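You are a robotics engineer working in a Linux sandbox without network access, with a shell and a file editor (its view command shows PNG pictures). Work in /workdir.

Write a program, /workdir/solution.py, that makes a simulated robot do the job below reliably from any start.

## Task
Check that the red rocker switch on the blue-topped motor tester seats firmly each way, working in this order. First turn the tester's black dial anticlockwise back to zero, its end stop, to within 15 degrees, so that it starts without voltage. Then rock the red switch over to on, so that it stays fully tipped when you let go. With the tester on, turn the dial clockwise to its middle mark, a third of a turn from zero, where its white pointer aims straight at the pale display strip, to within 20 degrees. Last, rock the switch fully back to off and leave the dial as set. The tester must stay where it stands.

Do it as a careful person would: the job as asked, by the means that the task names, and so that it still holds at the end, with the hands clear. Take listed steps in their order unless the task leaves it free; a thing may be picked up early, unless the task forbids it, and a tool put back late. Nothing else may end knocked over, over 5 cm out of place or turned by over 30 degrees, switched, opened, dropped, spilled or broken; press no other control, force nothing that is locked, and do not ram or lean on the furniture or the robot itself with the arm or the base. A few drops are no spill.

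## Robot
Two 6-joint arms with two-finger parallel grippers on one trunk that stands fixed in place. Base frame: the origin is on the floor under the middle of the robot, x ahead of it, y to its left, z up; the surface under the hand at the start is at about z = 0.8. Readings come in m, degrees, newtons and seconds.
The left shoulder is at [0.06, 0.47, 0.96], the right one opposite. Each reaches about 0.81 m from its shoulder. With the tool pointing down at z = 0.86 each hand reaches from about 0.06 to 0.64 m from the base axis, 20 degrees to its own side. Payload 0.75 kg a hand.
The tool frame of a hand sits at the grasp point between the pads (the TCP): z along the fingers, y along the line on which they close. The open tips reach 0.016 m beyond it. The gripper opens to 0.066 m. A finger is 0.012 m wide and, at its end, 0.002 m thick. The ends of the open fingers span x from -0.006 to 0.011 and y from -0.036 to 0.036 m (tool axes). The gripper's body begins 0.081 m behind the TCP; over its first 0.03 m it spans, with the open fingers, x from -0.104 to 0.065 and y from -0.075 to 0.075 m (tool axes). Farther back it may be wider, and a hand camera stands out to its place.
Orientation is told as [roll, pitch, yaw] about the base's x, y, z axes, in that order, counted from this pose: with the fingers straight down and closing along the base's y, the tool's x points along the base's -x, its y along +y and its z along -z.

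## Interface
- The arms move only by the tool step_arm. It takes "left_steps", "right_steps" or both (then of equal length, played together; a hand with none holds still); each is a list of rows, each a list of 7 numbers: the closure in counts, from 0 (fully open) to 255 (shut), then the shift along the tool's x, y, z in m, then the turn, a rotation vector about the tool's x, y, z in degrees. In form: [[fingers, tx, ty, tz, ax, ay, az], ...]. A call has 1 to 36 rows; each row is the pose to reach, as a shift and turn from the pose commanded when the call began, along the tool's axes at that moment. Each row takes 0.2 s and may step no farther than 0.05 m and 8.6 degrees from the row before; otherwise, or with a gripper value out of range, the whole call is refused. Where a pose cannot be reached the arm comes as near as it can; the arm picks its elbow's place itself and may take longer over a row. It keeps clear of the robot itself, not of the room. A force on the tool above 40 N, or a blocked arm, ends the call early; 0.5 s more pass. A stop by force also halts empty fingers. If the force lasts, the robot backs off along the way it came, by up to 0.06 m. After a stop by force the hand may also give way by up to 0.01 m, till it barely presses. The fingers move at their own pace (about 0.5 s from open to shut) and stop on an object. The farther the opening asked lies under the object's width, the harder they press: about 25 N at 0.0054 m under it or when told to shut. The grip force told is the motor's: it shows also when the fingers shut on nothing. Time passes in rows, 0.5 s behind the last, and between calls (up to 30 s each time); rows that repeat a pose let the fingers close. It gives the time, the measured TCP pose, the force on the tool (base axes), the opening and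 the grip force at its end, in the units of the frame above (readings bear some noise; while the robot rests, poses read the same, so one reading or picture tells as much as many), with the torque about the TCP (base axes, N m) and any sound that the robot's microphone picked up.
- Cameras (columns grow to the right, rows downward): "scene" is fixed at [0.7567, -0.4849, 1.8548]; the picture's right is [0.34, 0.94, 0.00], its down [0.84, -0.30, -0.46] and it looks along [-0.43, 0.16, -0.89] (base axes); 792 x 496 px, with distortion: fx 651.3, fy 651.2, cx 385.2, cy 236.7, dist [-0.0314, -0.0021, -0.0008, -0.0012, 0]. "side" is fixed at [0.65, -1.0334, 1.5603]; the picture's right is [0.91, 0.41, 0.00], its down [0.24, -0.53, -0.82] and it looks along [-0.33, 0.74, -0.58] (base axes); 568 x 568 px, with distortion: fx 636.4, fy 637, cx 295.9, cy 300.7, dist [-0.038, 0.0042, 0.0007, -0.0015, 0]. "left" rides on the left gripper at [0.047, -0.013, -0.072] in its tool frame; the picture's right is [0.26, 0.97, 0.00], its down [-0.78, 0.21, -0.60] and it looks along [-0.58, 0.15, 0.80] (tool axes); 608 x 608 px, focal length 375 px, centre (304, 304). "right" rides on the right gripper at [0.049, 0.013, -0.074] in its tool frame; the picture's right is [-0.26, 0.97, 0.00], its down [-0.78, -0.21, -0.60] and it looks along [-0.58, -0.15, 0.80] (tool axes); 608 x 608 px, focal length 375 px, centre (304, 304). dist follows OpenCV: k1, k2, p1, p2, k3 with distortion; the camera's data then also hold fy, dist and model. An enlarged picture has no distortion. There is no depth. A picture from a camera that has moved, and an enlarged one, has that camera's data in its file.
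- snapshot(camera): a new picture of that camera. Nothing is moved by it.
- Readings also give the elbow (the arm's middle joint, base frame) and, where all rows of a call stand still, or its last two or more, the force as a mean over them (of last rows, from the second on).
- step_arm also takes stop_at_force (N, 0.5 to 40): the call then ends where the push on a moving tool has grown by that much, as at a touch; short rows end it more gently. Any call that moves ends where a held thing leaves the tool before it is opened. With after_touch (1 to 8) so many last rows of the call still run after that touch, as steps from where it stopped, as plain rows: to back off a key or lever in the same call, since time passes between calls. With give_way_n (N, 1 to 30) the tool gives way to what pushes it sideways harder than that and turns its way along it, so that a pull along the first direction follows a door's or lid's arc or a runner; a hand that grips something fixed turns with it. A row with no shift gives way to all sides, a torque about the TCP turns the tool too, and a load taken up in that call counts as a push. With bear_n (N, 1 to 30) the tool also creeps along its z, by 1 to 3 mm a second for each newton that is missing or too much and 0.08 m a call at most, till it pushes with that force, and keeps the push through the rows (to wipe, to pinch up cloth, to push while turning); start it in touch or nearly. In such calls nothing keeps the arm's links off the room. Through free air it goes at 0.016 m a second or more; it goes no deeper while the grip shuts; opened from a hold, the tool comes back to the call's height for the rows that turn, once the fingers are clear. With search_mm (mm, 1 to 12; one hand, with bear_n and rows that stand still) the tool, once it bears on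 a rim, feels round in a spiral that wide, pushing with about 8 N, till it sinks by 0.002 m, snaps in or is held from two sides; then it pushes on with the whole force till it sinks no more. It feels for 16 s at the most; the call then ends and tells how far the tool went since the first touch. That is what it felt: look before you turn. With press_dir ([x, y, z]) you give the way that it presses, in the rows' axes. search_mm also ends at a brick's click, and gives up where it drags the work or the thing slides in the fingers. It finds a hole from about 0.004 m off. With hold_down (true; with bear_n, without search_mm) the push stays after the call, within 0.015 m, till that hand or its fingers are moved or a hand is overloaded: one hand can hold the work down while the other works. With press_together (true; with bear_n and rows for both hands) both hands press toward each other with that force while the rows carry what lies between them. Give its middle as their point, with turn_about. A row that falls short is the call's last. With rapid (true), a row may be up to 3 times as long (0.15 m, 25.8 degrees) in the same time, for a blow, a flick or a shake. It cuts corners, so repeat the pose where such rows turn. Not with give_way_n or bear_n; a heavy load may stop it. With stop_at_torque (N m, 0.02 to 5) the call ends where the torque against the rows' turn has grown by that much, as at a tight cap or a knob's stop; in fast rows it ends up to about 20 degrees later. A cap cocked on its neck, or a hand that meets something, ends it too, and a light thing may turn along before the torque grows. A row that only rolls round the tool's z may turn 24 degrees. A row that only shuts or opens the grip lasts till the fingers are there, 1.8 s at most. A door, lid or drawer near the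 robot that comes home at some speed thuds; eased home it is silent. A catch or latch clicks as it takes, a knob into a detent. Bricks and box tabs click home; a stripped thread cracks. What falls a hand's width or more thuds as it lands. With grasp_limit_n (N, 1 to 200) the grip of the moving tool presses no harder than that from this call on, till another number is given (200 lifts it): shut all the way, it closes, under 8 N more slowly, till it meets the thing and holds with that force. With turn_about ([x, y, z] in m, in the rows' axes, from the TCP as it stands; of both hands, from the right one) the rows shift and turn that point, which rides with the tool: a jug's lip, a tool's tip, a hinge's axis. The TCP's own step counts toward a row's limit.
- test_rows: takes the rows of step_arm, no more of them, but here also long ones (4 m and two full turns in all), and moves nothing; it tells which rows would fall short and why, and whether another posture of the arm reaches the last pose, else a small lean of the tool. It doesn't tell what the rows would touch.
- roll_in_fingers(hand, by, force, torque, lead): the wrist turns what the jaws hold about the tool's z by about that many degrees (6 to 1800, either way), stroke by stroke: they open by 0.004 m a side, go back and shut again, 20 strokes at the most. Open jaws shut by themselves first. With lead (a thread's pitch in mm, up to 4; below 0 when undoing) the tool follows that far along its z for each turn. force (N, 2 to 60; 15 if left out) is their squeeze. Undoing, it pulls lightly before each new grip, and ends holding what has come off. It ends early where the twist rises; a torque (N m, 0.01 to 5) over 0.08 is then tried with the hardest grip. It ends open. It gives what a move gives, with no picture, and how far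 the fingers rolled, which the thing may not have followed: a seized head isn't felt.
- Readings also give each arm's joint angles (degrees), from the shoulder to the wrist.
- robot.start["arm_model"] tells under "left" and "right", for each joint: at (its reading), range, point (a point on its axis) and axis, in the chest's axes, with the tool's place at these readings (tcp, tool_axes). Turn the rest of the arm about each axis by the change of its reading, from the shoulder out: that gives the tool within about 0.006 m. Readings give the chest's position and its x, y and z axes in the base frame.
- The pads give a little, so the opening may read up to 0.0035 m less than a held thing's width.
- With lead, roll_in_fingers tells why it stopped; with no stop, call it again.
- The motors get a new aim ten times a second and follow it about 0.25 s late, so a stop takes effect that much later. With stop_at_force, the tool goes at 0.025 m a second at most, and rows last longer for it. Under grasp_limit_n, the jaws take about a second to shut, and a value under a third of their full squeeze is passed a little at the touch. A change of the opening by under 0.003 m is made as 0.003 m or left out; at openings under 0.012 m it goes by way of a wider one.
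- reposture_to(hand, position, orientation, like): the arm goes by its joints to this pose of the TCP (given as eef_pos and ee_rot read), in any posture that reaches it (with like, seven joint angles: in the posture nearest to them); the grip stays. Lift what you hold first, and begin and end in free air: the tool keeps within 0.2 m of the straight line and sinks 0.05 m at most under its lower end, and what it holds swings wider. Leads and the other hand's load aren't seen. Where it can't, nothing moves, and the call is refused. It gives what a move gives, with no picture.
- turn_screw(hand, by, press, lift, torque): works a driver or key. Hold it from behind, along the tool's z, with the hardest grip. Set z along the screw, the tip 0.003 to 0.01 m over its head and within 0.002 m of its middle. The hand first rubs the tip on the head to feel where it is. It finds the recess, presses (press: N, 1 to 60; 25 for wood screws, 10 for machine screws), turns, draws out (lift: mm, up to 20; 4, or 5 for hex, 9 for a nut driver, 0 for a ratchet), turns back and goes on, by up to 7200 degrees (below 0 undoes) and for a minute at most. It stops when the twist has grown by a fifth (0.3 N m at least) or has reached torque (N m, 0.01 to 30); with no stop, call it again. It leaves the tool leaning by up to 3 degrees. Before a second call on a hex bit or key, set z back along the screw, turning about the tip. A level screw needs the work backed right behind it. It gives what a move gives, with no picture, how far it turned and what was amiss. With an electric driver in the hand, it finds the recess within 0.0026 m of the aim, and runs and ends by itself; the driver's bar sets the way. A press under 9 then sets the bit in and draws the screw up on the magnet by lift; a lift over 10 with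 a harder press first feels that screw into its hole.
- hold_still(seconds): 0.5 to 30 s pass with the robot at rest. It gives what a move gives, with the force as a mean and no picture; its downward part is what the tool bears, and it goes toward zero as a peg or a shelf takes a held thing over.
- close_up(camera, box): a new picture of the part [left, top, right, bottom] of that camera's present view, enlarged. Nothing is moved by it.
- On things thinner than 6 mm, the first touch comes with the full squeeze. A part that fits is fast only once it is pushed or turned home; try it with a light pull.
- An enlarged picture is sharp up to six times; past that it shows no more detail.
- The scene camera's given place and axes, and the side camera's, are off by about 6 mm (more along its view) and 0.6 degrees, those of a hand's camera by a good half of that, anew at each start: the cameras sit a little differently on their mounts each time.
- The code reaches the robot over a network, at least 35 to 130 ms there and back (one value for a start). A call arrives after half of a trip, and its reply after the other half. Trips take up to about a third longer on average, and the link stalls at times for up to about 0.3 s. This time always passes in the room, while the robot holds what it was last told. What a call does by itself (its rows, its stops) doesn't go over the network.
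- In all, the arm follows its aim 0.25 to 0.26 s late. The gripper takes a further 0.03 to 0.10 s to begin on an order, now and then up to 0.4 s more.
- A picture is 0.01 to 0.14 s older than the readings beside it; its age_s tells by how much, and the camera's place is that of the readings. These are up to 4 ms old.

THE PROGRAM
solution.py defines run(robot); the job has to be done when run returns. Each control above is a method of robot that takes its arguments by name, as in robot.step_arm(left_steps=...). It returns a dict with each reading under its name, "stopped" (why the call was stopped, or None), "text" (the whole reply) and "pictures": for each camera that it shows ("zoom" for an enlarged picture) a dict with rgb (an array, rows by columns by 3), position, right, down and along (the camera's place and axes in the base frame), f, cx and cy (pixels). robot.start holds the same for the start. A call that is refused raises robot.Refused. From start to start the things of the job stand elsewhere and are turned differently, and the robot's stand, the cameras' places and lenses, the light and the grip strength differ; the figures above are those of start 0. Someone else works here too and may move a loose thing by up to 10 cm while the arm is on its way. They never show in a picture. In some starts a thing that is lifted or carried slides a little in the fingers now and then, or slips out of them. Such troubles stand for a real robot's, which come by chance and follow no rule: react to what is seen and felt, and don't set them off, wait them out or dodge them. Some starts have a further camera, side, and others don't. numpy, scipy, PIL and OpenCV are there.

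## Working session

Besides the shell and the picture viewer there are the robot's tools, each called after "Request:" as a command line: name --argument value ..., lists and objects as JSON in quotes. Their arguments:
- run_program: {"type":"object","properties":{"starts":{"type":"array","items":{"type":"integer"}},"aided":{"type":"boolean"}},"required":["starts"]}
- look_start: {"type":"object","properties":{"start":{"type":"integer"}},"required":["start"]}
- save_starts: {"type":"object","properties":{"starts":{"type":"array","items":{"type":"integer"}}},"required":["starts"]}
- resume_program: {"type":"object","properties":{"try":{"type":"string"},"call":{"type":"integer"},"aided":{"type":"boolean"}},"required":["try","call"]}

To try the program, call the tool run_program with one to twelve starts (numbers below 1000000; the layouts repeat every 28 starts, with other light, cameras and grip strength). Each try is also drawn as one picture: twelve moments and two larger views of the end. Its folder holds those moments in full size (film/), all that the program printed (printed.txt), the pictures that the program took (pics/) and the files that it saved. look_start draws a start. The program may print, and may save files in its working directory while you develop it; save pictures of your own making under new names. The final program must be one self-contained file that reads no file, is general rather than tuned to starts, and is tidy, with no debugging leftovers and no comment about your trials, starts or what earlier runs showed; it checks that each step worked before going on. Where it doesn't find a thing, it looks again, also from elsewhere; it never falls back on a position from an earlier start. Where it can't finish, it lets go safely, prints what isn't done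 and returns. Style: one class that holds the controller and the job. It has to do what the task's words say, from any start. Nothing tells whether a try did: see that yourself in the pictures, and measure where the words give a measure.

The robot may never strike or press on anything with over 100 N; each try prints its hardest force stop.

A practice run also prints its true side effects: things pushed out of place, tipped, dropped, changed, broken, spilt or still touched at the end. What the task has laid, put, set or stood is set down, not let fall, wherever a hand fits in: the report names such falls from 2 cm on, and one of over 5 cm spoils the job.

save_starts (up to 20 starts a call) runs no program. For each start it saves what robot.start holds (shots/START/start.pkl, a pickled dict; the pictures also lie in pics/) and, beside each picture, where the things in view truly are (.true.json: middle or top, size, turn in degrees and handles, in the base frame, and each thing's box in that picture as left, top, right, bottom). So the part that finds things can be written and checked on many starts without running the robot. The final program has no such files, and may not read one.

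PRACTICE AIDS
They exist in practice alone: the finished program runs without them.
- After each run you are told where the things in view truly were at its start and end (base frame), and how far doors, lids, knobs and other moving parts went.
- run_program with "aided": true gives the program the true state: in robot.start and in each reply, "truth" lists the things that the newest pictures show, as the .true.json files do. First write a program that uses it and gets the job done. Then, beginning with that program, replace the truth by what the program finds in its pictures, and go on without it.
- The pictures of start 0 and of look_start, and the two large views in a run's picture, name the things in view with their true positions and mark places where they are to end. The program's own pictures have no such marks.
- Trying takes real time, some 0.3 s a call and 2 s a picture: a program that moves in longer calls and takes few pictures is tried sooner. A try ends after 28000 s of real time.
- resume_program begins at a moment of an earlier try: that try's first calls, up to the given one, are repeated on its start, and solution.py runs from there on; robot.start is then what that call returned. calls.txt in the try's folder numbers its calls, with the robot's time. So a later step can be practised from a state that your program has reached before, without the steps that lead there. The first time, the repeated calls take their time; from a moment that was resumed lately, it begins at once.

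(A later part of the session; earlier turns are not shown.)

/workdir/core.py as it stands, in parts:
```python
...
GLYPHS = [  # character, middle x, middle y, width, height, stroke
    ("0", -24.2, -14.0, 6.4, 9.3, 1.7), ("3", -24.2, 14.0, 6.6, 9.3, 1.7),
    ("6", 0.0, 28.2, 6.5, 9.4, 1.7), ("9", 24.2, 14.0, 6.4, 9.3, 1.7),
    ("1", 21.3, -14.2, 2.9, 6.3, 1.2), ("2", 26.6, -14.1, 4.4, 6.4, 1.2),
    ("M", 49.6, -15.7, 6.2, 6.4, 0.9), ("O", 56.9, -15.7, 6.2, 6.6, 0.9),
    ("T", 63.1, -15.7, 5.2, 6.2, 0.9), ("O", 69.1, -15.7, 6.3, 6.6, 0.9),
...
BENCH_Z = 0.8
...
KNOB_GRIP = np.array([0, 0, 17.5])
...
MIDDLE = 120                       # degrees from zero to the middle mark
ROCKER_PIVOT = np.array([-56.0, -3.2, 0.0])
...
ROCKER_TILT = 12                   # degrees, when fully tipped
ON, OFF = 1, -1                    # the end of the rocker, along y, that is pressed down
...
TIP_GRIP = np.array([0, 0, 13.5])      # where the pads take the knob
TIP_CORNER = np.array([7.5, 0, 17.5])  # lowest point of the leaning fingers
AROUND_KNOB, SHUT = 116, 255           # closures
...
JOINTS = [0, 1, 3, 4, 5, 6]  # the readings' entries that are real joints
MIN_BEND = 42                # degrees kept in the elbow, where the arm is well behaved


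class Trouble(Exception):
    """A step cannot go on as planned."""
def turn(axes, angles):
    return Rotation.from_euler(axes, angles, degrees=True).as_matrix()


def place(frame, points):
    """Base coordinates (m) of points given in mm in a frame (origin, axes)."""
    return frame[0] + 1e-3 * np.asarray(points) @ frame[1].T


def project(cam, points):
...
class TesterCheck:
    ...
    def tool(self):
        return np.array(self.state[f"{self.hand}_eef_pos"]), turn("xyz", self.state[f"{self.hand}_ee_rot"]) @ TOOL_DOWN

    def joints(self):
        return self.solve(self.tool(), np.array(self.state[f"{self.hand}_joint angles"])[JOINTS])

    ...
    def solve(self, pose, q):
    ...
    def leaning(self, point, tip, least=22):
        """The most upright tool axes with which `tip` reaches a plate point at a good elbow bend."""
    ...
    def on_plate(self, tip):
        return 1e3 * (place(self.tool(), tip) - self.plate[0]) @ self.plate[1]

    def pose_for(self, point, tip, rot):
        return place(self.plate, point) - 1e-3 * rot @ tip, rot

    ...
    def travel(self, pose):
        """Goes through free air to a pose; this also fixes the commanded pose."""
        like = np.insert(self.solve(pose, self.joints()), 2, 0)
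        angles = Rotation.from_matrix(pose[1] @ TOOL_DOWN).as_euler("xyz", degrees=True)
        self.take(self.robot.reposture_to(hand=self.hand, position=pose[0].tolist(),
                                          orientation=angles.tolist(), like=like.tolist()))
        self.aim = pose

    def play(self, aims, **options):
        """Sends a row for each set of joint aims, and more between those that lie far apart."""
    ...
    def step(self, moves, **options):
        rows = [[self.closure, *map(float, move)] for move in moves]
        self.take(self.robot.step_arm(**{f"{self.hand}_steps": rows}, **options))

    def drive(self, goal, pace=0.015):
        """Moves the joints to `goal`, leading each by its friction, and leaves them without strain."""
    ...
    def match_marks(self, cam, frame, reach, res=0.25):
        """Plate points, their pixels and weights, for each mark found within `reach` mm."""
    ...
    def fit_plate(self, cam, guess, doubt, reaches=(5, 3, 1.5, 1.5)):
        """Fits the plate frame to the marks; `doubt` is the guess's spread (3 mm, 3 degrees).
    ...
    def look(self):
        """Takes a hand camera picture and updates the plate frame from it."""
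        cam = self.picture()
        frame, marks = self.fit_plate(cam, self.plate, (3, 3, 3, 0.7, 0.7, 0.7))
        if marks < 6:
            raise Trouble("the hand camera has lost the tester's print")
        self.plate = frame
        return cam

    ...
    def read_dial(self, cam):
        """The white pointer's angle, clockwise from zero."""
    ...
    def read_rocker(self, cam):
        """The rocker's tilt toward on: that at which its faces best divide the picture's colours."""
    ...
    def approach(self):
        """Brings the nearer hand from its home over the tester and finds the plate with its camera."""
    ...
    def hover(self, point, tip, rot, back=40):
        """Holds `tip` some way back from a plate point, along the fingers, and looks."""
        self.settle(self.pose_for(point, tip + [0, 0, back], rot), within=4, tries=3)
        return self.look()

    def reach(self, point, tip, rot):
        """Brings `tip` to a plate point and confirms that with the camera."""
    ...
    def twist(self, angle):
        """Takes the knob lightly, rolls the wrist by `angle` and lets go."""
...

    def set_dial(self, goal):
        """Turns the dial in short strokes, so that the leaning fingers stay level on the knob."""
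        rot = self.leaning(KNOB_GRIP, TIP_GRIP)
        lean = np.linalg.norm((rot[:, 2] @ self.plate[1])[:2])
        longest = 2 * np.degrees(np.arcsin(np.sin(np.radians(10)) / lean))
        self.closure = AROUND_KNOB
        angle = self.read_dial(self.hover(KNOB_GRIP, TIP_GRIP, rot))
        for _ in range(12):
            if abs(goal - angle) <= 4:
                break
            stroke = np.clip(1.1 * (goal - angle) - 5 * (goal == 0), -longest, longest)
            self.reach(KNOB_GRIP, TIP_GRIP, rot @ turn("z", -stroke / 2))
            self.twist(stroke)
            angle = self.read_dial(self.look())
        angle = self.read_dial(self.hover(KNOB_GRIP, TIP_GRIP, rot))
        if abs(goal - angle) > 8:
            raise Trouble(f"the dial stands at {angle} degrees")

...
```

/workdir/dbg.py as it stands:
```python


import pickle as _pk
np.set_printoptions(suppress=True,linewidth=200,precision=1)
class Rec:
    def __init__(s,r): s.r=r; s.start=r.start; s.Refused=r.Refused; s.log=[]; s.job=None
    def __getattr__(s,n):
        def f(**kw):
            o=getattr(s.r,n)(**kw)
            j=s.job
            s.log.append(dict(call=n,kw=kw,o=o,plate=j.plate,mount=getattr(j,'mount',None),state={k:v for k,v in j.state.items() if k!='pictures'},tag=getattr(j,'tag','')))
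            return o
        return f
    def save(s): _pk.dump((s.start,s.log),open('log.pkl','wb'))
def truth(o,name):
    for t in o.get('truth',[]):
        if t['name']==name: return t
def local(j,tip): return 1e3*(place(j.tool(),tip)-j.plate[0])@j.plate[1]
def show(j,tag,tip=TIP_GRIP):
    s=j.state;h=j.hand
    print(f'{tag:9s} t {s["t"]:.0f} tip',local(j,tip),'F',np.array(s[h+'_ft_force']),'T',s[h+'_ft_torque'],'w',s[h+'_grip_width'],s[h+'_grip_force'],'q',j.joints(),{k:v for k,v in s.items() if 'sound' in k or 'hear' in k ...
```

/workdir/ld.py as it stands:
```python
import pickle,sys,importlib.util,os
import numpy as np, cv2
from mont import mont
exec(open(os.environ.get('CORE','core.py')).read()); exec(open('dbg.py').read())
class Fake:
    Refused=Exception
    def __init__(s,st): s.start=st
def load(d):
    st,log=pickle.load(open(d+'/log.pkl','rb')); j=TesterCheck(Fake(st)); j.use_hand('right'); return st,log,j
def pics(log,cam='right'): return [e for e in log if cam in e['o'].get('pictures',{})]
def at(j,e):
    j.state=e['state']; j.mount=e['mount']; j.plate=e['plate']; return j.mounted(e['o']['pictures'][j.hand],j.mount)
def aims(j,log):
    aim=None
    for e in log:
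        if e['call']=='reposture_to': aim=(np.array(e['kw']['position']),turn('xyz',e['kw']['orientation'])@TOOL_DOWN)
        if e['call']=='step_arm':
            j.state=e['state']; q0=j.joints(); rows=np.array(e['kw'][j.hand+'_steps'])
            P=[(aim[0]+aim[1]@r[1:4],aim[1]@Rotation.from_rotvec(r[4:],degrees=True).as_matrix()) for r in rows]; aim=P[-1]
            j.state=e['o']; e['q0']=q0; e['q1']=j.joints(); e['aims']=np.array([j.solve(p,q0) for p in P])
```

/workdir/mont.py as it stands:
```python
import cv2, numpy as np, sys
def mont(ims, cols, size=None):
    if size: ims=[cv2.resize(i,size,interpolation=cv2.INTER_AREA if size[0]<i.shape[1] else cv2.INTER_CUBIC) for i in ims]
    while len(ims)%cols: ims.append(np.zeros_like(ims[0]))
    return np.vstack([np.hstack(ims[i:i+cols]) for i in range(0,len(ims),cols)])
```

View /workdir/view/a.png

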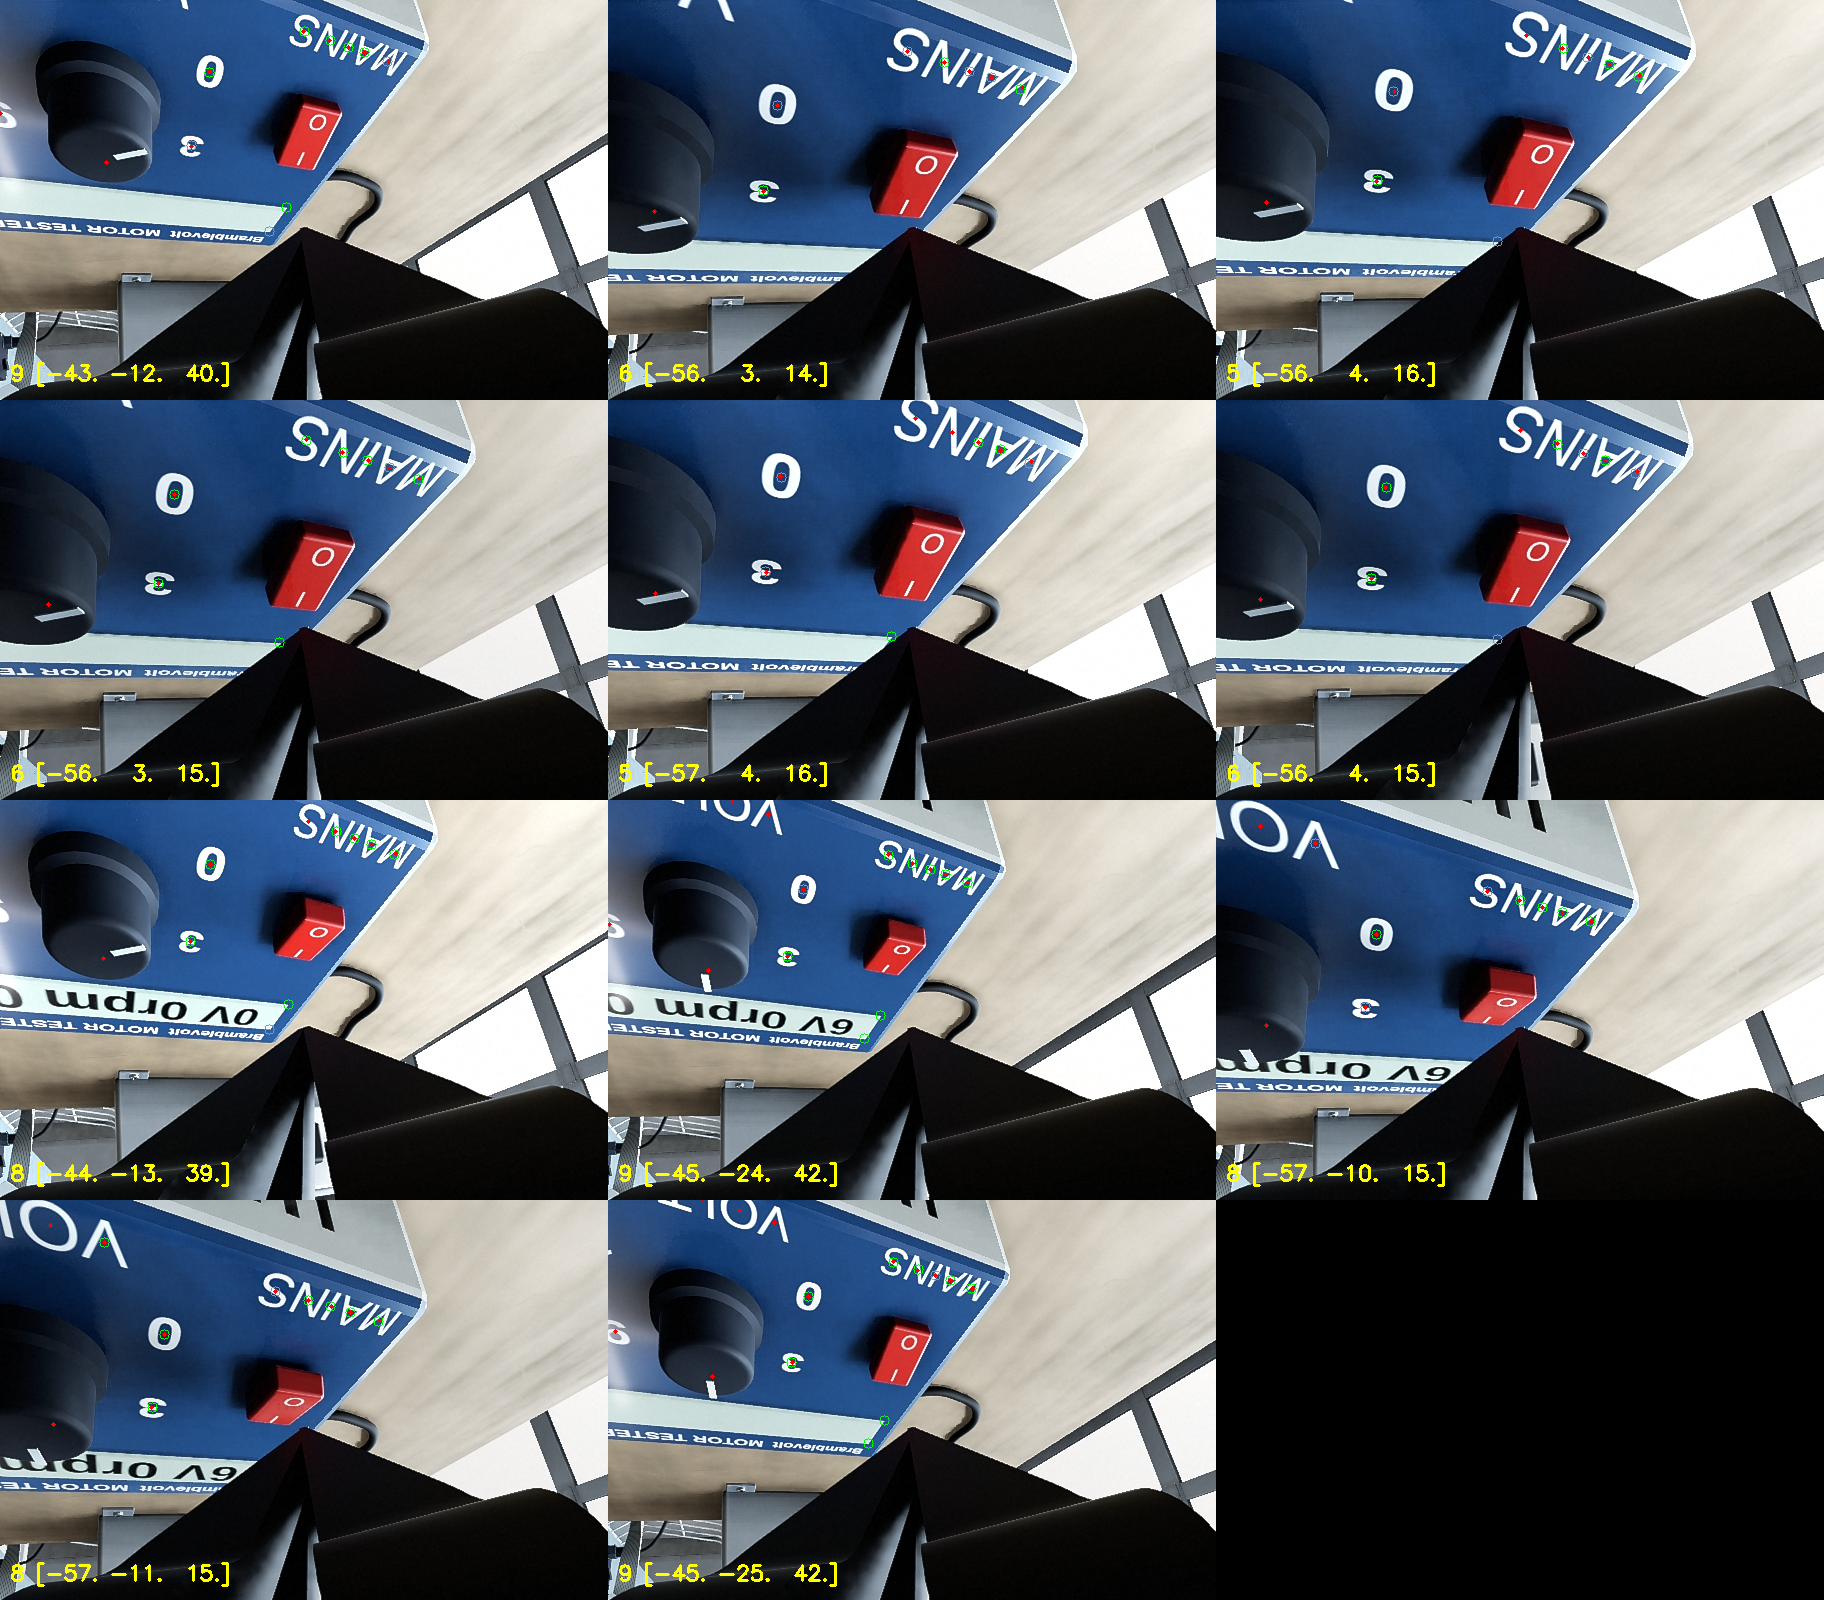

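```bash
cd /workdir; python3 - <<'E'
s=open('core.py').read()
a=s.index('    def set_dial(')
s=s[:a]+'''    def view_dial(self):
        return self.read_dial(self.hover(KNOB_GRIP, TIP_GRIP, self.leaning(KNOB_GRIP, TIP_GRIP)))

    def set_dial(self, goal):
        """Turns the dial in strokes so short that the leaning fingers stay nearly level on the knob."""
        self.closure = AROUND_KNOB
        angle = self.view_dial()
        rot = self.leaning(KNOB_GRIP, TIP_GRIP)
        longest = 2 * np.degrees(np.arcsin(np.sin(np.radians(10)) / np.linalg.norm(self.outward(rot))))
        spare = 7 if goal == 0 else 4  # degrees for the pads' play, and to meet the end stop
        for _ in range(12):
            if abs(goal - angle) <= 4:
                break
            stroke = np.clip(1.1 * (goal - angle) + spare * np.sign(goal - angle), -longest, longest)
            self.reach(KNOB_GRIP, TIP_GRIP, rot @ turn("z", -stroke / 2))
            self.twist(stroke)
            angle = self.read_dial(self.look())
        angle = self.view_dial()
        if abs(goal - angle) > 8:
            raise Trouble(f"the dial stands at {angle} degrees")

    def press(self, point, way, rot):
        """Presses the rocker's raised end down along its arc till it has clicked, then lifts off."""
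        lead = self.lead.mean(0)
        lead[1] = self.lead[1, 1]
        skid = 0.33 * self.outward(rot) / np.linalg.norm(self.outward(rot))  # of the soft arm, for each mm of depth
        clicked = False
        for depth in range(-2, 20, 3):
            aim = point + [0, 0.3 * way * np.clip(depth, 0, 5), -depth] - max(depth, 0) * skid
            self.play([self.solve(self.pose_for(aim, TIP_CORNER, rot), self.joints()) + lead] * 2)
            if clicked:
                break
            clicked = "click" in str(self.state.get("heard"))
        self.drive(self.solve(self.pose_for(self.on_plate(TIP_CORNER) + [0, 0, 14], TIP_CORNER, rot), self.joints()))

    def set_switch(self, way):
        """Rocks the switch over with the shut fingers and sees that it stays fully tipped."""
        point = ROCKER_PIVOT + [0, 6.5 * way, 8.2]
        above = point + [0, 0, 7]
        rot = self.leaning(point, TIP_CORNER, least=43)  # upright, the camera would miss the print
        self.closure = SHUT
        for presses_left in (3, 2, 1, 0):
            tilt = self.read_rocker(self.hover(above, TIP_CORNER, rot))
            if way * tilt > ROCKER_TILT - 5:
                return
            if presses_left:
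                self.reach(above, TIP_CORNER, rot)
                self.press(point, way, rot)
        raise Trouble(f"the rocker stands at {tilt} degrees")

    def withdraw(self):
        """Rises straight up from wherever the hand is, opens it and takes it home; tells if it got there."""
        for _ in range(3):
            try:
                if self.tool()[0][2] < BENCH_Z + 0.2:
                    up = self.tool()[1].T @ [0, 0, 0.02]
                    self.step([[*k * up, 0, 0, 0] for k in range(1, 6)])
                self.closure = 0
                self.step(np.zeros((3, 6)))
                self.travel(self.home_tool)
                return True
            except (Trouble, self.robot.Refused) as trouble:
                print(f"While withdrawing: {trouble}")
        return False

    def run(self):
        steps = [("turn the dial to zero", self.set_dial, 0),
                 ("switch on", self.set_switch, ON),
                 ("turn the dial to its middle mark", self.set_dial, MIDDLE),
                 ("switch off", self.set_switch, OFF)]
        done, confirmed = 0, False
        for _ in range(ATTEMPTS):
            try:
                self.approach()
                for _, action, goal in steps[done:]:
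                    action(goal)
                    done += 1
                confirmed = abs(self.view_dial() - MIDDLE) <= 12
                if not confirmed:
                    done = 0
                    raise Trouble("the dial has not stayed as set")
            except (Trouble, self.robot.Refused) as trouble:
                print(f"Backing off: {trouble}")
            clear = self.withdraw()
            if confirmed or not clear:
                break
        undone = [name for name, _, _ in steps[done:]]
        undone += ["see that the dial stays as set"] * (not confirmed) + ["take the hand clear"] * (not clear)
        print("Not done: " + "; ".join(undone) if undone else "Done: switched on and off, dial at its middle mark.")
'''
s=s.replace('''    def pose_for(self''','''    def outward(self, rot):
        """The level part of the fingers' direction, in the plate frame."""
        return (rot[:, 2] @ self.plate[1]) * [1, 1, 0]

    def pose_for(self''')
s=s.replace("if marks < 6:","if marks < 5:")
s=s.replace('''where the arm is well behaved
''','''where the arm is well behaved
ATTEMPTS = 6
''')
open('core.py','w').write(s)
E
cat core.py dbg.py dev.py > solution.py
```

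```text
(no output)
```

Request:
run_program --starts '[0,8,10,14,19,23]' --aided true

```text
start 0: the program ran to its end; ended at 132 s after 96 calls; force stops 0; side effects: none; picture: runs/013_start0/film.png
truly, at the start (base frame, m): volts dial middle [0.608, -0.115, 0.861], turned to 60.0 degrees (shut 0.0, open 240.0); tester power switch middle [0.604, -0.059, 0.855], turned to -12.0 degrees (shut -12.0, open 12.0); blue rag middle [0.372, -0.852, 0.803], its own corners [[0.261, -0.736, 0.803], [0.273, -0.972, 0.803], [0.474, -0.965, 0.803], [0.463, -0.729, 0.803]], 100% lying open; foam swab middle [0.545, -0.842, 0.806], turned -87.0 degrees; star screwdriver middle [0.535, -0.566, 0.813], turned 0.0 degrees; cover screw middle [0.625, -0.718, 0.807], turned -135.0 degrees; felt oiler middle [0.528, -1.005, 0.807], turned -87.0 degrees; steel parts dish middle [0.635, -0.715, 0.813], turned -90.0 degrees; left bench drawer middle [0.41, -0.109, 0.691], slid to 0.0 (shut 0.0, open 0.33); right bench drawer middle [0.409, -0.951, 0.691], slid to 0.0 (shut 0.0, open 0.33); cover screw middle [0.645, -0.734, 0.807], turned 100.0 degrees; cover screw middle [0.644, -0.693, 0.807], turned -130.0 degrees
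truly, at the end (base frame, m): volts dial middle [0.608, -0.115, 0.861], turned to 119.9 degrees (shut 0.0, open 240.0); tester power switch middle [0.604, -0.059, 0.855], turned to -12.0 degrees (shut -12.0, open 12.0); blue rag middle [0.372, -0.852, 0.803], its own corners [[0.261, -0.736, 0.803], [0.273, -0.972, 0.803], [0.474, -0.965, 0.803], [0.463, -0.729, 0.803]], 100% lying open; foam swab middle [0.545, -0.842, 0.806], turned -87.0 degrees; star screwdriver middle [0.535, -0.566, 0.813], turned 0.0 degrees; cover screw middle [0.625, -0.718, 0.807], turned -135.0 degrees; felt oiler middle [0.528, -1.005, 0.807], turned -87.0 degrees; steel parts dish middle [0.635, -0.715, 0.813], turned -90.0 degrees; right bench drawer middle [0.409, -0.951, 0.691], slid to 0.0 (shut 0.0, open 0.33); cover screw middle [0.645, -0.734, 0.807], turned 100.0 degrees; cover screw middle [0.644, -0.693, 0.807], turned -130.0 degrees; left bench drawer middle [0.41, -0.109, 0.691], slid to 0.0 (shut 0.0, open 0.33)
truly, parts that move: volts dial turns from 0 (shut) to 240 (open) degrees: 60 at the start, -0 to 119.9 on the way, 119.9 at the end; tester power switch turns from -12 (shut) to 12 (open) degrees: -12 at the start, -12 to 12 on the way, -12 at the end; left bench drawer slides from 0 (shut) to 330 (open) mm: 0 at the start, 0 to 0 on the way, 0 at the end; right bench drawer slides from 0 (shut) to 330 (open) mm: 0 at the start, 0 to 0 on the way, 0 at the end; motor pulley turns from 0 (shut) to 360 (open) degrees: -0 at the start, -0 to -0 on the way, -0 at the end
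 w [0.0226, 0.0226, 0.0226, 0.0355]
t 31 dial 0 marks 14 [true dial -0.0 sw -12.0 at [0.608, -0.115, 0.852] yaw -90.0]
t 34 dial 1 marks 21 [true dial -0.0 sw -12.0 at [0.608, -0.115, 0.852] yaw -90.0]
t 37 rocker -13 marks 9 [true dial -0.0 sw -12.0 at [0.608, -0.115, 0.852] yaw -90.0]
    settle 1.1/-0.3
  reach [ 0.9 -1.  -1.2] calls 2 marks 6 lean 43
  press [-56.    3.3   8.2]
      [-54.6   2.    8.6] [-17. -13.   4.] 
      [-55.    2.9   8.4] [-9. -6.  5.] 
      [-55.2   4.    7.4] [2. 2. 6.] 
      [-55.1   5.6   6.2] [9. 7. 8.] click
      [-54.9   6.7   5.8] [10.  7.  9.] 
      [-54.6   5.8  19.8] [ 0. -0. -2.] 
t 48 rocker 12 marks 9 [true dial 0.0 sw 12.0 at [0.608, -0.115, 0.852] yaw -90.0]
t 51 dial -1 marks 22 [true dial 0.0 sw 12.0 at [0.608, -0.115, 0.852] yaw -90.0]
    settle 1.4/+1.8 0.7/-0.0
    settle 0.2/+0.1
  reach [-0.1 -0.2  0.2] calls 5 marks 13 lean 27
  twist 44 w [0.0226, 0.0226, 0.0226, 0.0355]
t 65 dial 38 marks 13 [true dial 37.1 sw 12.0 at [0.608, -0.115, 0.852] yaw -90.0]
    settle 1.2/-0.4
    settle 1.3/+0.1 0.9/-0.6
  reach [ 0.6  0.1 -0.3] calls 5 marks 13 lean 27
  twist 44 w [0.0229, 0.0229, 0.0226, 0.0355]
t 79 dial 75 marks 13 [true dial 74.8 sw 12.0 at [0.608, -0.115, 0.852] yaw -90.0]
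    settle 1.0/-0.2
    settle 0.6/+0.3
  reach [ 0.7 -0.2  0.4] calls 4 marks 13 lean 27
  twist 44 w [0.0226, 0.0226, 0.0226, 0.0355]
t 92 dial 114 marks 14 [true dial 112.7 sw 12.0 at [0.608, -0.115, 0.852] yaw -90.0]
    settle 1.5/-2.9 0.3/-3.0 1.0/-0.9
  reach [-0.5 -0.6 -1.2] calls 4 marks 15 lean 27
  twist 11 w [0.0222, 0.0222, 0.0218, 0.0359]
t 105 dial 122 marks 13 [true dial 119.9 sw 12.0 at [0.608, -0.115, 0.852] yaw -90.0]
t 107 dial 121 marks 23 [true dial 119.9 sw 12.0 at [0.608, -0.115, 0.852] yaw -90.0]
t 110 rocker 13 marks 11 [true dial 119.9 sw 12.0 at [0.608, -0.115, 0.852] yaw -90.0]
    settle 1.9/+0.5 1.1/+0.3
  reach [ 1.1 -1.  -0.5] calls 3 marks 9 lean 43
  press [-56.   -9.7   8.2]
      [-55.5 -10.4   9.6] [-8. -6.  3.] 
      [-55.9  -9.7   9.4] [2. 3. 5.] 
      [-55.7 -10.5   6.4] [4. 3. 4.] 
      [-55.4 -10.3   5.4] [ 7.  5. 10.] click
      [-55.3 -10.3   5.3] [ 7.  6. 11.] 
      [-55.3  -9.6  18.8] [10.  8. -1.] 
t 123 rocker -12 marks 11 [true dial 119.9 sw -12.0 at [0.608, -0.115, 0.852] yaw -90.0]
t 126 dial 119 marks 22 [true dial 119.9 sw -12.0 at [0.608, -0.115, 0.852] yaw -90.0]
Done: switched on and off, dial at its middle mark.
calls 96 t 132.2 maxF 22 mount [-2.1 -2.6  4.5 -0.3]

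start 8: the program ran to its end; ended at 80 s after 54 calls; force stops 0; side effects: none; picture: runs/013_start8/film.png
truly, at the start (base frame, m): volts dial middle [0.609, -0.065, 0.861], turned to 60.0 degrees (shut 0.0, open 240.0); tester power switch middle [0.604, -0.009, 0.855], turned to -12.0 degrees (shut -12.0, open 12.0); blue rag middle [0.372, -0.802, 0.803], its own corners [[0.262, -0.686, 0.803], [0.273, -0.922, 0.803], [0.474, -0.915, 0.803], [0.463, -0.679, 0.803]], 100% lying open; foam swab middle [0.545, -0.792, 0.806], turned -87.0 degrees; felt oiler middle [0.528, -0.955, 0.807], turned -87.0 degrees; cover screw middle [0.625, -0.668, 0.807], turned -135.0 degrees; steel parts dish middle [0.635, -0.665, 0.813], turned -90.0 degrees; star screwdriver middle [0.535, -0.516, 0.813], turned 0.0 degrees; right bench drawer middle [0.41, -0.901, 0.691], slid to 0.0 (shut 0.0, open 0.33); cover screw middle [0.645, -0.684, 0.807], turned 100.0 degrees; cover screw middle [0.644, -0.643, 0.807], turned -130.0 degrees
truly, at the end (base frame, m): volts dial middle [0.609, -0.065, 0.861], turned to 60.0 degrees (shut 0.0, open 240.0); tester power switch middle [0.604, -0.009, 0.855], turned to -12.0 degrees (shut -12.0, open 12.0); blue rag middle [0.372, -0.802, 0.803], its own corners [[0.262, -0.686, 0.803], [0.273, -0.922, 0.803], [0.474, -0.915, 0.803], [0.463, -0.679, 0.803]], 100% lying open; foam swab middle [0.545, -0.792, 0.806], turned -87.0 degrees; felt oiler middle [0.528, -0.955, 0.807], turned -87.0 degrees; cover screw middle [0.625, -0.668, 0.807], turned -135.0 degrees; steel parts dish middle [0.635, -0.665, 0.813], turned -90.0 degrees; right bench drawer middle [0.41, -0.901, 0.691], slid to 0.0 (shut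 0.0, open 0.33); star screwdriver middle [0.535, -0.516, 0.813], turned 0.0 degrees; cover screw middle [0.645, -0.684, 0.807], turned 100.0 degrees; cover screw middle [0.644, -0.643, 0.807], turned -130.0 degrees
truly, parts that move: volts dial turns from 0 (shut) to 240 (open) degrees: 60 at the start, 60 to 60 on the way, 60 at the end; tester power switch turns from -12 (shut) to 12 (open) degrees: -12 at the start, -12 to -12 on the way, -12 at the end; right bench drawer slides from 0 (shut) to 330 (open) mm: 0 at the start, 0 to 0 on the way, 0 at the end; left bench drawer slides from 0 (shut) to 330 (open) mm: 0 at the start, 0 to 0 on the way, 0 at the end; motor pulley turns from 0 (shut) to 360 (open) degrees: -0 at the start, -0 to -0 on the way, -0 at the end
Backing off: the hand camera has lost the tester's print
Backing off: the hand camera has lost the tester's print
Backing off: the hand camera has lost the tester's print
Backing off: the hand camera has lost the tester's print
Backing off: the hand camera has lost the tester's print
Backing off: the hand camera has lost the tester's print
Not done: turn the dial to zero; switch on; turn the dial to its middle mark; switch off; see that the dial stays as set
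calls 54 t 79.6 maxF 26 mount [ 0.  -4.8 -0.9 -0.2]

start 10: the program ran to its end; ended at 139 s after 98 calls; force stops 0; side effects: none; picture: runs/013_start10/film.png
truly, at the start (base frame, m): volts dial middle [0.608, -0.065, 0.861], turned to 60.0 degrees (shut 0.0, open 240.0); tester power switch middle [0.604, -0.009, 0.855], turned to -12.0 degrees (shut -12.0, open 12.0)
truly, at the end (base frame, m): volts dial middle [0.608, -0.065, 0.861], turned to -0.0 degrees (shut 0.0, open 240.0); tester power switch middle [0.604, -0.009, 0.855], turned to -12.0 degrees (shut -12.0, open 12.0); left bench drawer middle [0.41, -0.059, 0.691], slid to 0.0 (shut 0.0, open 0.33)
truly, parts that move: volts dial turns from 0 (shut) to 240 (open) degrees: 60 at the start, -0 to 60 on the way, -0 at the end; tester power switch turns from -12 (shut) to 12 (open) degrees: -12 at the start, -12 to -12 on the way, -12 at the end; left bench drawer slides from 0 (shut) to 330 (open) mm: 0 at the start, 0 to 0 on the way, 0 at the end; motor pulley turns from 0 (shut) to 360 (open) degrees: -0 at the start, -0 to -0 on the way, -0 at the end
t 7 dial 60 marks 21 [true dial 60.0 sw -12.0 at [0.608, -0.065, 0.852] yaw -90.0]
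    settle 1.1/-0.5
    settle 1.8/-2.8 0.9/-1.7 2.6/-4.2 0.8/-1.2
  reach [ 0.1 -0.7 -1.2] calls 7 marks 15 lean 37
Backing off: the arm stopped: stopped in row 7 (right hand): the held thing left the tool; the commanded pose is now the measured one
t 34 dial 53 marks 21 [true dial 52.7 sw -12.0 at [0.608, -0.065, 0.852] yaw -90.0]
    settle 1.3/-0.8 0.2/-0.1
    settle 2.2/-1.0 0.9/+0.4
  reach [-0.3 -0.9  0.3] calls 6 marks 15 lean 37
  twist -35 w [0.0232, 0.0232, 0.023, 0.036]
t 50 dial 29 marks 12 [true dial 28.2 sw -12.0 at [0.608, -0.065, 0.852] yaw -90.0]
    settle 0.9/-4.6 0.7/+0.3
  reach [-0.  -0.1  0.2] calls 3 marks 15 lean 37
  twist -35 w [0.0227, 0.0227, 0.0224, 0.0365]
t 62 dial 6 marks 13 [true dial 4.4 sw -12.0 at [0.608, -0.065, 0.852] yaw -90.0]
    settle 2.6/-2.8 1.3/+1.1 1.4/-1.7 0.4/-0.1
  reach [-0.5 -0.7  0.1] calls 5 marks 17 lean 37
  twist -14 w [0.0219, 0.0219, 0.0221, 0.036]
t 77 dial 1 marks 20 [true dial -0.0 sw -12.0 at [0.608, -0.065, 0.852] yaw -90.0]
t 79 dial 0 marks 24 [true dial -0.0 sw -12.0 at [0.608, -0.065, 0.852] yaw -90.0]
Backing off: the hand camera has lost the tester's print
Backing off: the hand camera has lost the tester's print
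Backing off: the hand camera has lost the tester's print
Backing off: the hand camera has lost the tester's print
Backing off: the hand camera has lost the tester's print
Not done: switch on; turn the dial to its middle mark; switch off; see that the dial stays as set
calls 98 t 139.4 maxF 24 mount [-2.   0.1 -0.3 -0.4]

start 14: the program ran to its end; ended at 126 s after 83 calls; force stops 0; side effects: none; picture: runs/013_start14/film.png
truly, at the start (base frame, m): volts dial middle [0.558, -0.065, 0.861], turned to 60.0 degrees (shut 0.0, open 240.0); tester power switch middle [0.554, -0.009, 0.855], turned to -12.0 degrees (shut -12.0, open 12.0); motor tester middle [0.58, -0.07, 0.829], turned -90.0 degrees; left bench drawer middle [0.36, -0.059, 0.691], slid to 0.0 (shut 0.0, open 0.33); motor lead plug middle [0.549, -0.375, 0.806], turned 90.0 degrees; star screwdriver middle [0.485, -0.516, 0.813], turned 0.0 degrees
truly, at the end (base frame, m): volts dial middle [0.558, -0.065, 0.861], turned to 123.4 degrees (shut 0.0, open 240.0); tester power switch middle [0.554, -0.009, 0.855], turned to -12.0 degrees (shut -12.0, open 12.0); motor tester middle [0.58, -0.07, 0.829], turned -90.0 degrees; left bench drawer middle [0.36, -0.059, 0.691], slid to 0.0 (shut 0.0, open 0.33); motor lead plug middle [0.549, -0.375, 0.806], turned 90.0 degrees; star screwdriver middle [0.485, -0.516, 0.813], turned 0.0 degrees
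truly, parts that move: volts dial turns from 0 (shut) to 240 (open) degrees: 60 at the start, -0 to 123.4 on the way, 123.4 at the end; tester power switch turns from -12 (shut) to 12 (open) degrees: -12 at the start, -12 to 12 on the way, -12 at the end; left bench drawer slides from 0 (shut) to 330 (open) mm: 0 at the start, 0 to 0 on the way, 0 at the end
.   0.3] calls 2 marks 15 lean 25
  twist -52 w [0.0226, 0.0226, 0.0221, 0.036]
t 19 dial 13 marks 13 [true dial 11.7 sw -12.0 at [0.558, -0.065, 0.852] yaw -90.0]
    settle 1.1/-3.9 1.4/-2.3 1.4/+0.4 0.4/+0.1
  reach [-0.2  0.4 -0.2] calls 5 marks 16 lean 25
  twist -21 w [0.0221, 0.0221, 0.0221, 0.036]
t 35 dial 0 marks 16 [true dial -0.0 sw -12.0 at [0.558, -0.065, 0.852] yaw -90.0]
t 37 dial -1 marks 23 [true dial -0.0 sw -12.0 at [0.558, -0.065, 0.852] yaw -90.0]
t 41 rocker -14 marks 11 [true dial -0.0 sw -12.0 at [0.558, -0.065, 0.852] yaw -90.0]
    settle 0.6/+1.2
  reach [-1.3  0.6  1.8] calls 2 marks 8 lean 44
  press [-56.    3.3   8.2]
      [-56.6   2.3   9.6] [-10.  -9.   2.] 
      [-56.5   2.4   9.3] [-12. -10.   5.] 
      [-56.5   3.2   8.7] [-4. -3.  6.] 
      [-56.3   4.4   6.9] [0. 1. 7.] click
      [-56.    6.    6.5] [8. 8. 8.] 
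      [-57.8   7.3  21.8] [10.  9.  1.] 
t 53 rocker 11 marks 11 [true dial 0.0 sw 12.0 at [0.558, -0.065, 0.852] yaw -90.0]
t 56 dial -2 marks 24 [true dial 0.0 sw 12.0 at [0.558, -0.065, 0.852] yaw -90.0]
    settle 1.2/-3.7 2.8/-4.2 0.7/-1.8
  reach [-0.8 -0.5 -1.4] calls 4 marks 13 lean 25
  twist 52 w [0.0233, 0.0233, 0.0228, 0.036]
t 71 dial 44 marks 16 [true dial 44.1 sw 12.0 at [0.558, -0.065, 0.852] yaw -90.0]
    settle 0.8/+0.8
  reach [1.2 0.  0.9] calls 2 marks 13 lean 25
  twist 52 w [0.0223, 0.0223, 0.0223, 0.0365]
t 85 dial 91 marks 16 [true dial 90.7 sw 12.0 at [0.558, -0.065, 0.852] yaw -90.0]
    settle 1.2/-3.2 2.0/-5.1 0.6/+0.2
  reach [1.  0.3 0. ] calls 4 marks 13 lean 25
  twist 36 w [0.0226, 0.0226, 0.0223, 0.0365]
t 99 dial 124 marks 16 [true dial 123.4 sw 12.0 at [0.558, -0.065, 0.852] yaw -90.0]
t 102 dial 125 marks 24 [true dial 123.4 sw 12.0 at [0.558, -0.065, 0.852] yaw -90.0]
t 106 rocker 12 marks 12 [true dial 123.4 sw 12.0 at [0.558, -0.065, 0.852] yaw -90.0]
    settle 1.2/-0.0
  reach [-0.2 -1.   0.3] calls 2 marks 11 lean 44
  press [-56.   -9.7   8.2]
      [-56.3 -10.2  10.4] [-4. -4.  4.] 
      [-56.7  -9.9   9.6] [-2. -1.  5.] 
      [-56.6 -10.    8.1] [5. 3. 5.] 
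      [-56.4 -10.3   6.4] [4. 4. 8.] click
      [-56.4 -10.2   6.3] [ 6.  4. 10.] 
      [-56.4 -10.6  18.3] [11. 10. -1.] 
t 117 rocker -13 marks 15 [true dial 123.4 sw -12.0 at [0.558, -0.065, 0.852] yaw -90.0]
t 121 dial 125 marks 22 [true dial 123.4 sw -12.0 at [0.558, -0.065, 0.852] yaw -90.0]
Done: switched on and off, dial at its middle mark.
calls 83 t 126.4 maxF 22 mount [ 2.1 -1.6 -0.9  0. ]

start 19: the program ran to its end; ended at 177 s after 128 calls; force stops 0; side effects: none; picture: runs/013_start19/film.png
truly, at the start (base frame, m): volts dial middle [0.608, -0.065, 0.861], turned to 60.0 degrees (shut 0.0, open 240.0); tester power switch middle [0.604, -0.009, 0.855], turned to -12.0 degrees (shut -12.0, open 12.0); left bench drawer middle [0.41, -0.059, 0.691], slid to 0.0 (shut 0.0, open 0.33); motor tester middle [0.63, -0.07, 0.829], turned -90.0 degrees
truly, at the end (base frame, m): volts dial middle [0.608, -0.065, 0.861], turned to 121.4 degrees (shut 0.0, open 240.0); tester power switch middle [0.604, -0.009, 0.855], turned to -11.9 degrees (shut -12.0, open 12.0); motor tester middle [0.63, -0.07, 0.829], turned -90.0 degrees; left bench drawer middle [0.41, -0.059, 0.691], slid to 0.0 (shut 0.0, open 0.33)
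truly, parts that move: volts dial turns from 0 (shut) to 240 (open) degrees: 60 at the start, -0 to 121.4 on the way, 121.4 at the end; tester power switch turns from -12 (shut) to 12 (open) degrees: -12 at the start, -12 to 12 on the way, -11.9 at the end; left bench drawer slides from 0 (shut) to 330 (open) mm: 0 at the start, 0 to 0 on the way, 0 at the end; motor pulley turns from 0 (shut) to 360 (open) degrees: -0 at the start, -0 to -0 on the way, -0 at the end
al -0.0 sw -12.0 at [0.608, -0.065, 0.852] yaw -90.0]
    settle 0.4/-0.2
  reach [-0.7  1.1  0.6] calls 2 marks 8 lean 50
  press [-56.    3.3   8.2]
      [-56.1   5.5  11.9] [4. 2. 5.] 
      [-55.7   4.9   9.9] [2. 2. 7.] 
      [-56.1   5.4   9. ] [2. 0. 8.] 
      [-55.5   5.1   5.8] [3. 3. 7.] click
      [-56.1   5.7   5.7] [10.  7.  7.] 
      [-57.    6.4  21.5] [11. 10.  0.] 
t 73 rocker 11 marks 11 [true dial 0.0 sw 12.0 at [0.608, -0.065, 0.852] yaw -90.0]
t 76 dial 0 marks 21 [true dial 0.0 sw 12.0 at [0.608, -0.065, 0.852] yaw -90.0]
    settle 1.3/-0.0 1.2/-3.3 0.7/-0.0
    settle 1.4/+2.5 0.5/+1.7
  reach [-0.5  0.5  1.9] calls 7 marks 12 lean 36
  twist 35 w [0.0224, 0.0224, 0.0222, 0.0362]
t 92 dial 28 marks 13 [true dial 27.4 sw 12.0 at [0.608, -0.065, 0.852] yaw -90.0]
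    settle 1.0/-0.3
  reach [ 0.8  1.2 -0.6] calls 2 marks 11 lean 36
  twist 35 w [0.0231, 0.0231, 0.023, 0.036]
t 102 dial 56 marks 12 [true dial 55.6 sw 12.0 at [0.608, -0.065, 0.852] yaw -90.0]
    settle 0.7/+2.0 0.9/+2.6 0.9/+2.2 0.8/+1.5
  reach [0.9 1.  1.2] calls 5 marks 12 lean 36
  twist 35 w [0.0226, 0.0226, 0.0224, 0.0364]
t 118 dial 86 marks 13 [true dial 84.1 sw 12.0 at [0.608, -0.065, 0.852] yaw -90.0]
    settle 1.9/+0.5 1.0/+1.0
  reach [-0.2  0.4  0.6] calls 3 marks 12 lean 36
  twist 35 w [0.0226, 0.0226, 0.0226, 0.0355]
t 130 dial 113 marks 14 [true dial 111.3 sw 12.0 at [0.608, -0.065, 0.852] yaw -90.0]
    settle 0.5/+0.9
  reach [0.9 0.2 0.4] calls 2 marks 15 lean 36
  twist 12 w [0.0219, 0.0219, 0.0218, 0.0357]
t 140 dial 122 marks 14 [true dial 121.4 sw 12.0 at [0.608, -0.065, 0.852] yaw -90.0]
t 142 dial 123 marks 19 [true dial 121.4 sw 12.0 at [0.608, -0.065, 0.852] yaw -90.0]
t 145 rocker 12 marks 14 [true dial 121.4 sw 12.0 at [0.608, -0.065, 0.852] yaw -90.0]
    settle 2.1/+4.1 0.9/-0.3
  reach [-0.8  0.1  0.1] calls 3 marks 10 lean 47
  press [-56.   -9.7   8.2]
      [-56.8  -8.5  12.3] [-11. -10.   3.] 
      [-56.5  -8.5  11.6] [4. 2. 6.] 
      [-55.8  -8.8   8.5] [5. 4. 5.] 
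      [-55.7  -9.7   5.7] [10.  8.  9.] click
      [-56.1  -9.5   5.8] [11.  9. 10.] 
      [-58.1  -9.9  19.6] [ 4.  4. -4.] 
t 158 rocker -13 marks 15 [true dial 121.4 sw -11.9 at [0.608, -0.065, 0.852] yaw -90.0]
Backing off: the hand camera has lost the tester's print
t 172 dial 123 marks 20 [true dial 121.4 sw -11.9 at [0.608, -0.065, 0.852] yaw -90.0]
Done: switched on and off, dial at its middle mark.
calls 128 t 176.9 maxF 24 mount [ 0.   0.3 -3.5 -0.2]

start 23: the program ran to its end; ended at 186 s after 121 calls; force stops 0; side effects: none; picture: runs/013_start23/film.png
truly, at the start (base frame, m): volts dial middle [0.558, -0.065, 0.861], turned to 60.0 degrees (shut 0.0, open 240.0); tester power switch middle [0.554, -0.009, 0.855], turned to -12.0 degrees (shut -12.0, open 12.0); blue rag middle [0.322, -0.802, 0.803], its own corners [[0.212, -0.686, 0.803], [0.223, -0.922, 0.803], [0.424, -0.915, 0.803], [0.413, -0.679, 0.803]], 100% lying open; foam swab middle [0.495, -0.792, 0.806], turned -87.0 degrees; cover screw middle [0.575, -0.668, 0.807], turned -135.0 degrees; felt oiler middle [0.478, -0.955, 0.807], turned -87.0 degrees; steel parts dish middle [0.585, -0.665, 0.813], turned -90.0 degrees; cover screw middle [0.595, -0.684, 0.807], turned 100.0 degrees; cover screw middle [0.594, -0.643, 0.807], turned -130.0 degrees; star screwdriver middle [0.485, -0.516, 0.813], turned 0.0 degrees; motor tester middle [0.58, -0.07, 0.829], turned -90.0 degrees
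truly, at the end (base frame, m): volts dial middle [0.558, -0.065, 0.861], turned to 120.9 degrees (shut 0.0, open 240.0); tester power switch middle [0.556, -0.009, 0.855], turned to 12.0 degrees (shut -12.0, open 12.0); blue rag middle [0.322, -0.802, 0.803], its own corners [[0.212, -0.686, 0.803], [0.223, -0.922, 0.803], [0.424, -0.915, 0.803], [0.413, -0.679, 0.803]], 100% lying open; foam swab middle [0.495, -0.792, 0.806], turned -87.0 degrees; cover screw middle [0.575, -0.668, 0.807], turned -135.0 degrees; felt oiler middle [0.478, -0.955, 0.807], turned -87.0 degrees; steel parts dish middle [0.585, -0.665, 0.813], turned -90.0 degrees; cover screw middle [0.595, -0.684, 0.807], turned 100.0 degrees; cover screw middle [0.594, -0.643, 0.807], turned -130.0 degrees; star screwdriver middle [0.485, -0.516, 0.813], turned 0.0 degrees; motor tester middle [0.58, -0.07, 0.829], turned -90.0 degrees
truly, parts that move: volts dial turns from 0 (shut) to 240 (open) degrees: 60 at the start, -0 to 120.9 on the way, 120.9 at the end; tester power switch turns from -12 (shut) to 12 (open) degrees: -12 at the start, -12 to 12 on the way, 12 at the end; motor pulley turns from 0 (shut) to 360 (open) degrees: -0 at the start, -0 to -0 on the way, -0 at the end
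t 7 dial 60 marks 19 [true dial 60.0 sw -12.0 at [0.558, -0.065, 0.852] yaw -90.0]
    settle 0.1/+0.6
    settle 1.5/-1.5 1.0/-1.8 0.5/+0.4
  reach [ 0.6 -0.4  0.5] calls 6 marks 12 lean 24
  twist -51 w [0.0227, 0.0227, 0.0224, 0.0364]
t 24 dial 14 marks 10 [true dial 12.4 sw -12.0 at [0.558, -0.065, 0.852] yaw -90.0]
    settle 0.5/-4.0 1.0/-0.7
  reach [ 0.4  0.3 -0.9] calls 3 marks 12 lean 24
  twist -22 w [0.0221, 0.0221, 0.0218, 0.0358]
t 36 dial 1 marks 12 [true dial -0.0 sw -12.0 at [0.558, -0.065, 0.852] yaw -90.0]
t 39 dial -2 marks 19 [true dial -0.0 sw -12.0 at [0.558, -0.065, 0.852] yaw -90.0]
t 42 rocker -14 marks 8 [true dial -0.0 sw -12.0 at [0.558, -0.065, 0.852] yaw -90.0]
    settle 0.6/+2.1 1.3/+1.0 0.6/-2.2 0.3/-2.0
  reach [-0.6 -0.6 -2.5] calls 5 marks 5 lean 43
  press [-56.    3.3   8.2]
      [-55.9   2.4  10. ] [-2. -1.  5.] 
      [-56.1   2.8   8.4] [-7. -6.  6.] 
      [-56.8   3.6   8.5] [2. 1. 7.] 
      [-56.6   4.9   7.7] [3. 3. 7.] 
      [-56.3   5.5   5.8] [8. 7. 8.] click
      [-55.9   6.9   5.7] [14. 11.  9.] 
      [-55.5   8.2  20.3] [13.  9.  0.] 
t 60 rocker 11 marks 8 [true dial 0.0 sw 12.0 at [0.558, -0.065, 0.852] yaw -90.0]
t 63 dial 0 marks 18 [true dial 0.0 sw 12.0 at [0.558, -0.065, 0.852] yaw -90.0]
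    settle 0.9/-0.9
  reach [ 0.3 -1.  -0.1] calls 2 marks 10 lean 24
  twist 51 w [0.0224, 0.0224, 0.0221, 0.0361]
t 74 dial 42 marks 12 [true dial 42.7 sw 12.0 at [0.558, -0.065, 0.852] yaw -90.0]
    settle 0.6/-4.1 0.7/-2.6 0.5/+0.9
  reach [1.1 0.4 0.9] calls 4 marks 10 lean 24
  twist 51 w [0.0224, 0.0224, 0.0221, 0.0361]
t 90 dial 91 marks 12 [true dial 90.2 sw 12.0 at [0.558, -0.065, 0.852] yaw -90.0]
    settle 0.4/-0.9
  reach [ 0.8 -0.4 -1.3] calls 2 marks 11 lean 24
  twist 36 w [0.0224, 0.0224, 0.0221, 0.0361]
t 101 dial 122 marks 12 [true dial 120.9 sw 12.0 at [0.558, -0.065, 0.852] yaw -90.0]
t 103 dial 122 marks 19 [true dial 120.9 sw 12.0 at [0.558, -0.065, 0.852] yaw -90.0]
Backing off: the hand camera has lost the tester's print
Backing off: the hand camera has lost the tester's print
Backing off: the hand camera has lost the tester's print
Backing off: the hand camera has lost the tester's print
Backing off: the hand camera has lost the tester's print
Backing off: the hand camera has lost the tester's print
Not done: switch off; see that the dial stays as set
calls 121 t 186.4 maxF 21 mount [-2.9 -4.6  3.9 -0.2]
```

```bash
cd /workdir; cat > v3.py <<'E'
from ld import *
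ims=[]
for d in sys.argv[1:]:
    st,log,j=load(d); c=0
    for i,e in enumerate(log):
        if 'right' not in e['o'].get('pictures',{}) or e['plate'] is None or log[i-1]['call']!='step_arm': continue
        cam=at(j,e); fr,n=j.fit_plate(cam,j.plate,(3,3,3,.7,.7,.7))
        if n>=5 or c>=2: continue
        c+=1
        im=cam['rgb'][...,::-1].copy()
        P,px,q=j.match_marks(cam,j.plate,5)
        for p in px: cv2.circle(im,tuple(p.astype(int)),5,(0,255,0),1)
        for g in GLYPHS: cv2.circle(im,tuple(project(cam,place(j.plate,[g[1],g[2],0])).clip(-999,999).astype(int)),2,(0,0,255),-1)
        cv2.putText(im,f'{d[5:]} #{i} {n} {j.on_plate(TIP_CORNER).round()}',(10,380),0,.7,(0,255,255),2)
        ims.append(im[:400])
cv2.imwrite('view/a.png',mont(ims[:12],3))
E
python3 v3.py runs/013_start8 runs/013_start10 runs/013_start19 runs/013_start23
```

```text
(no output)
```

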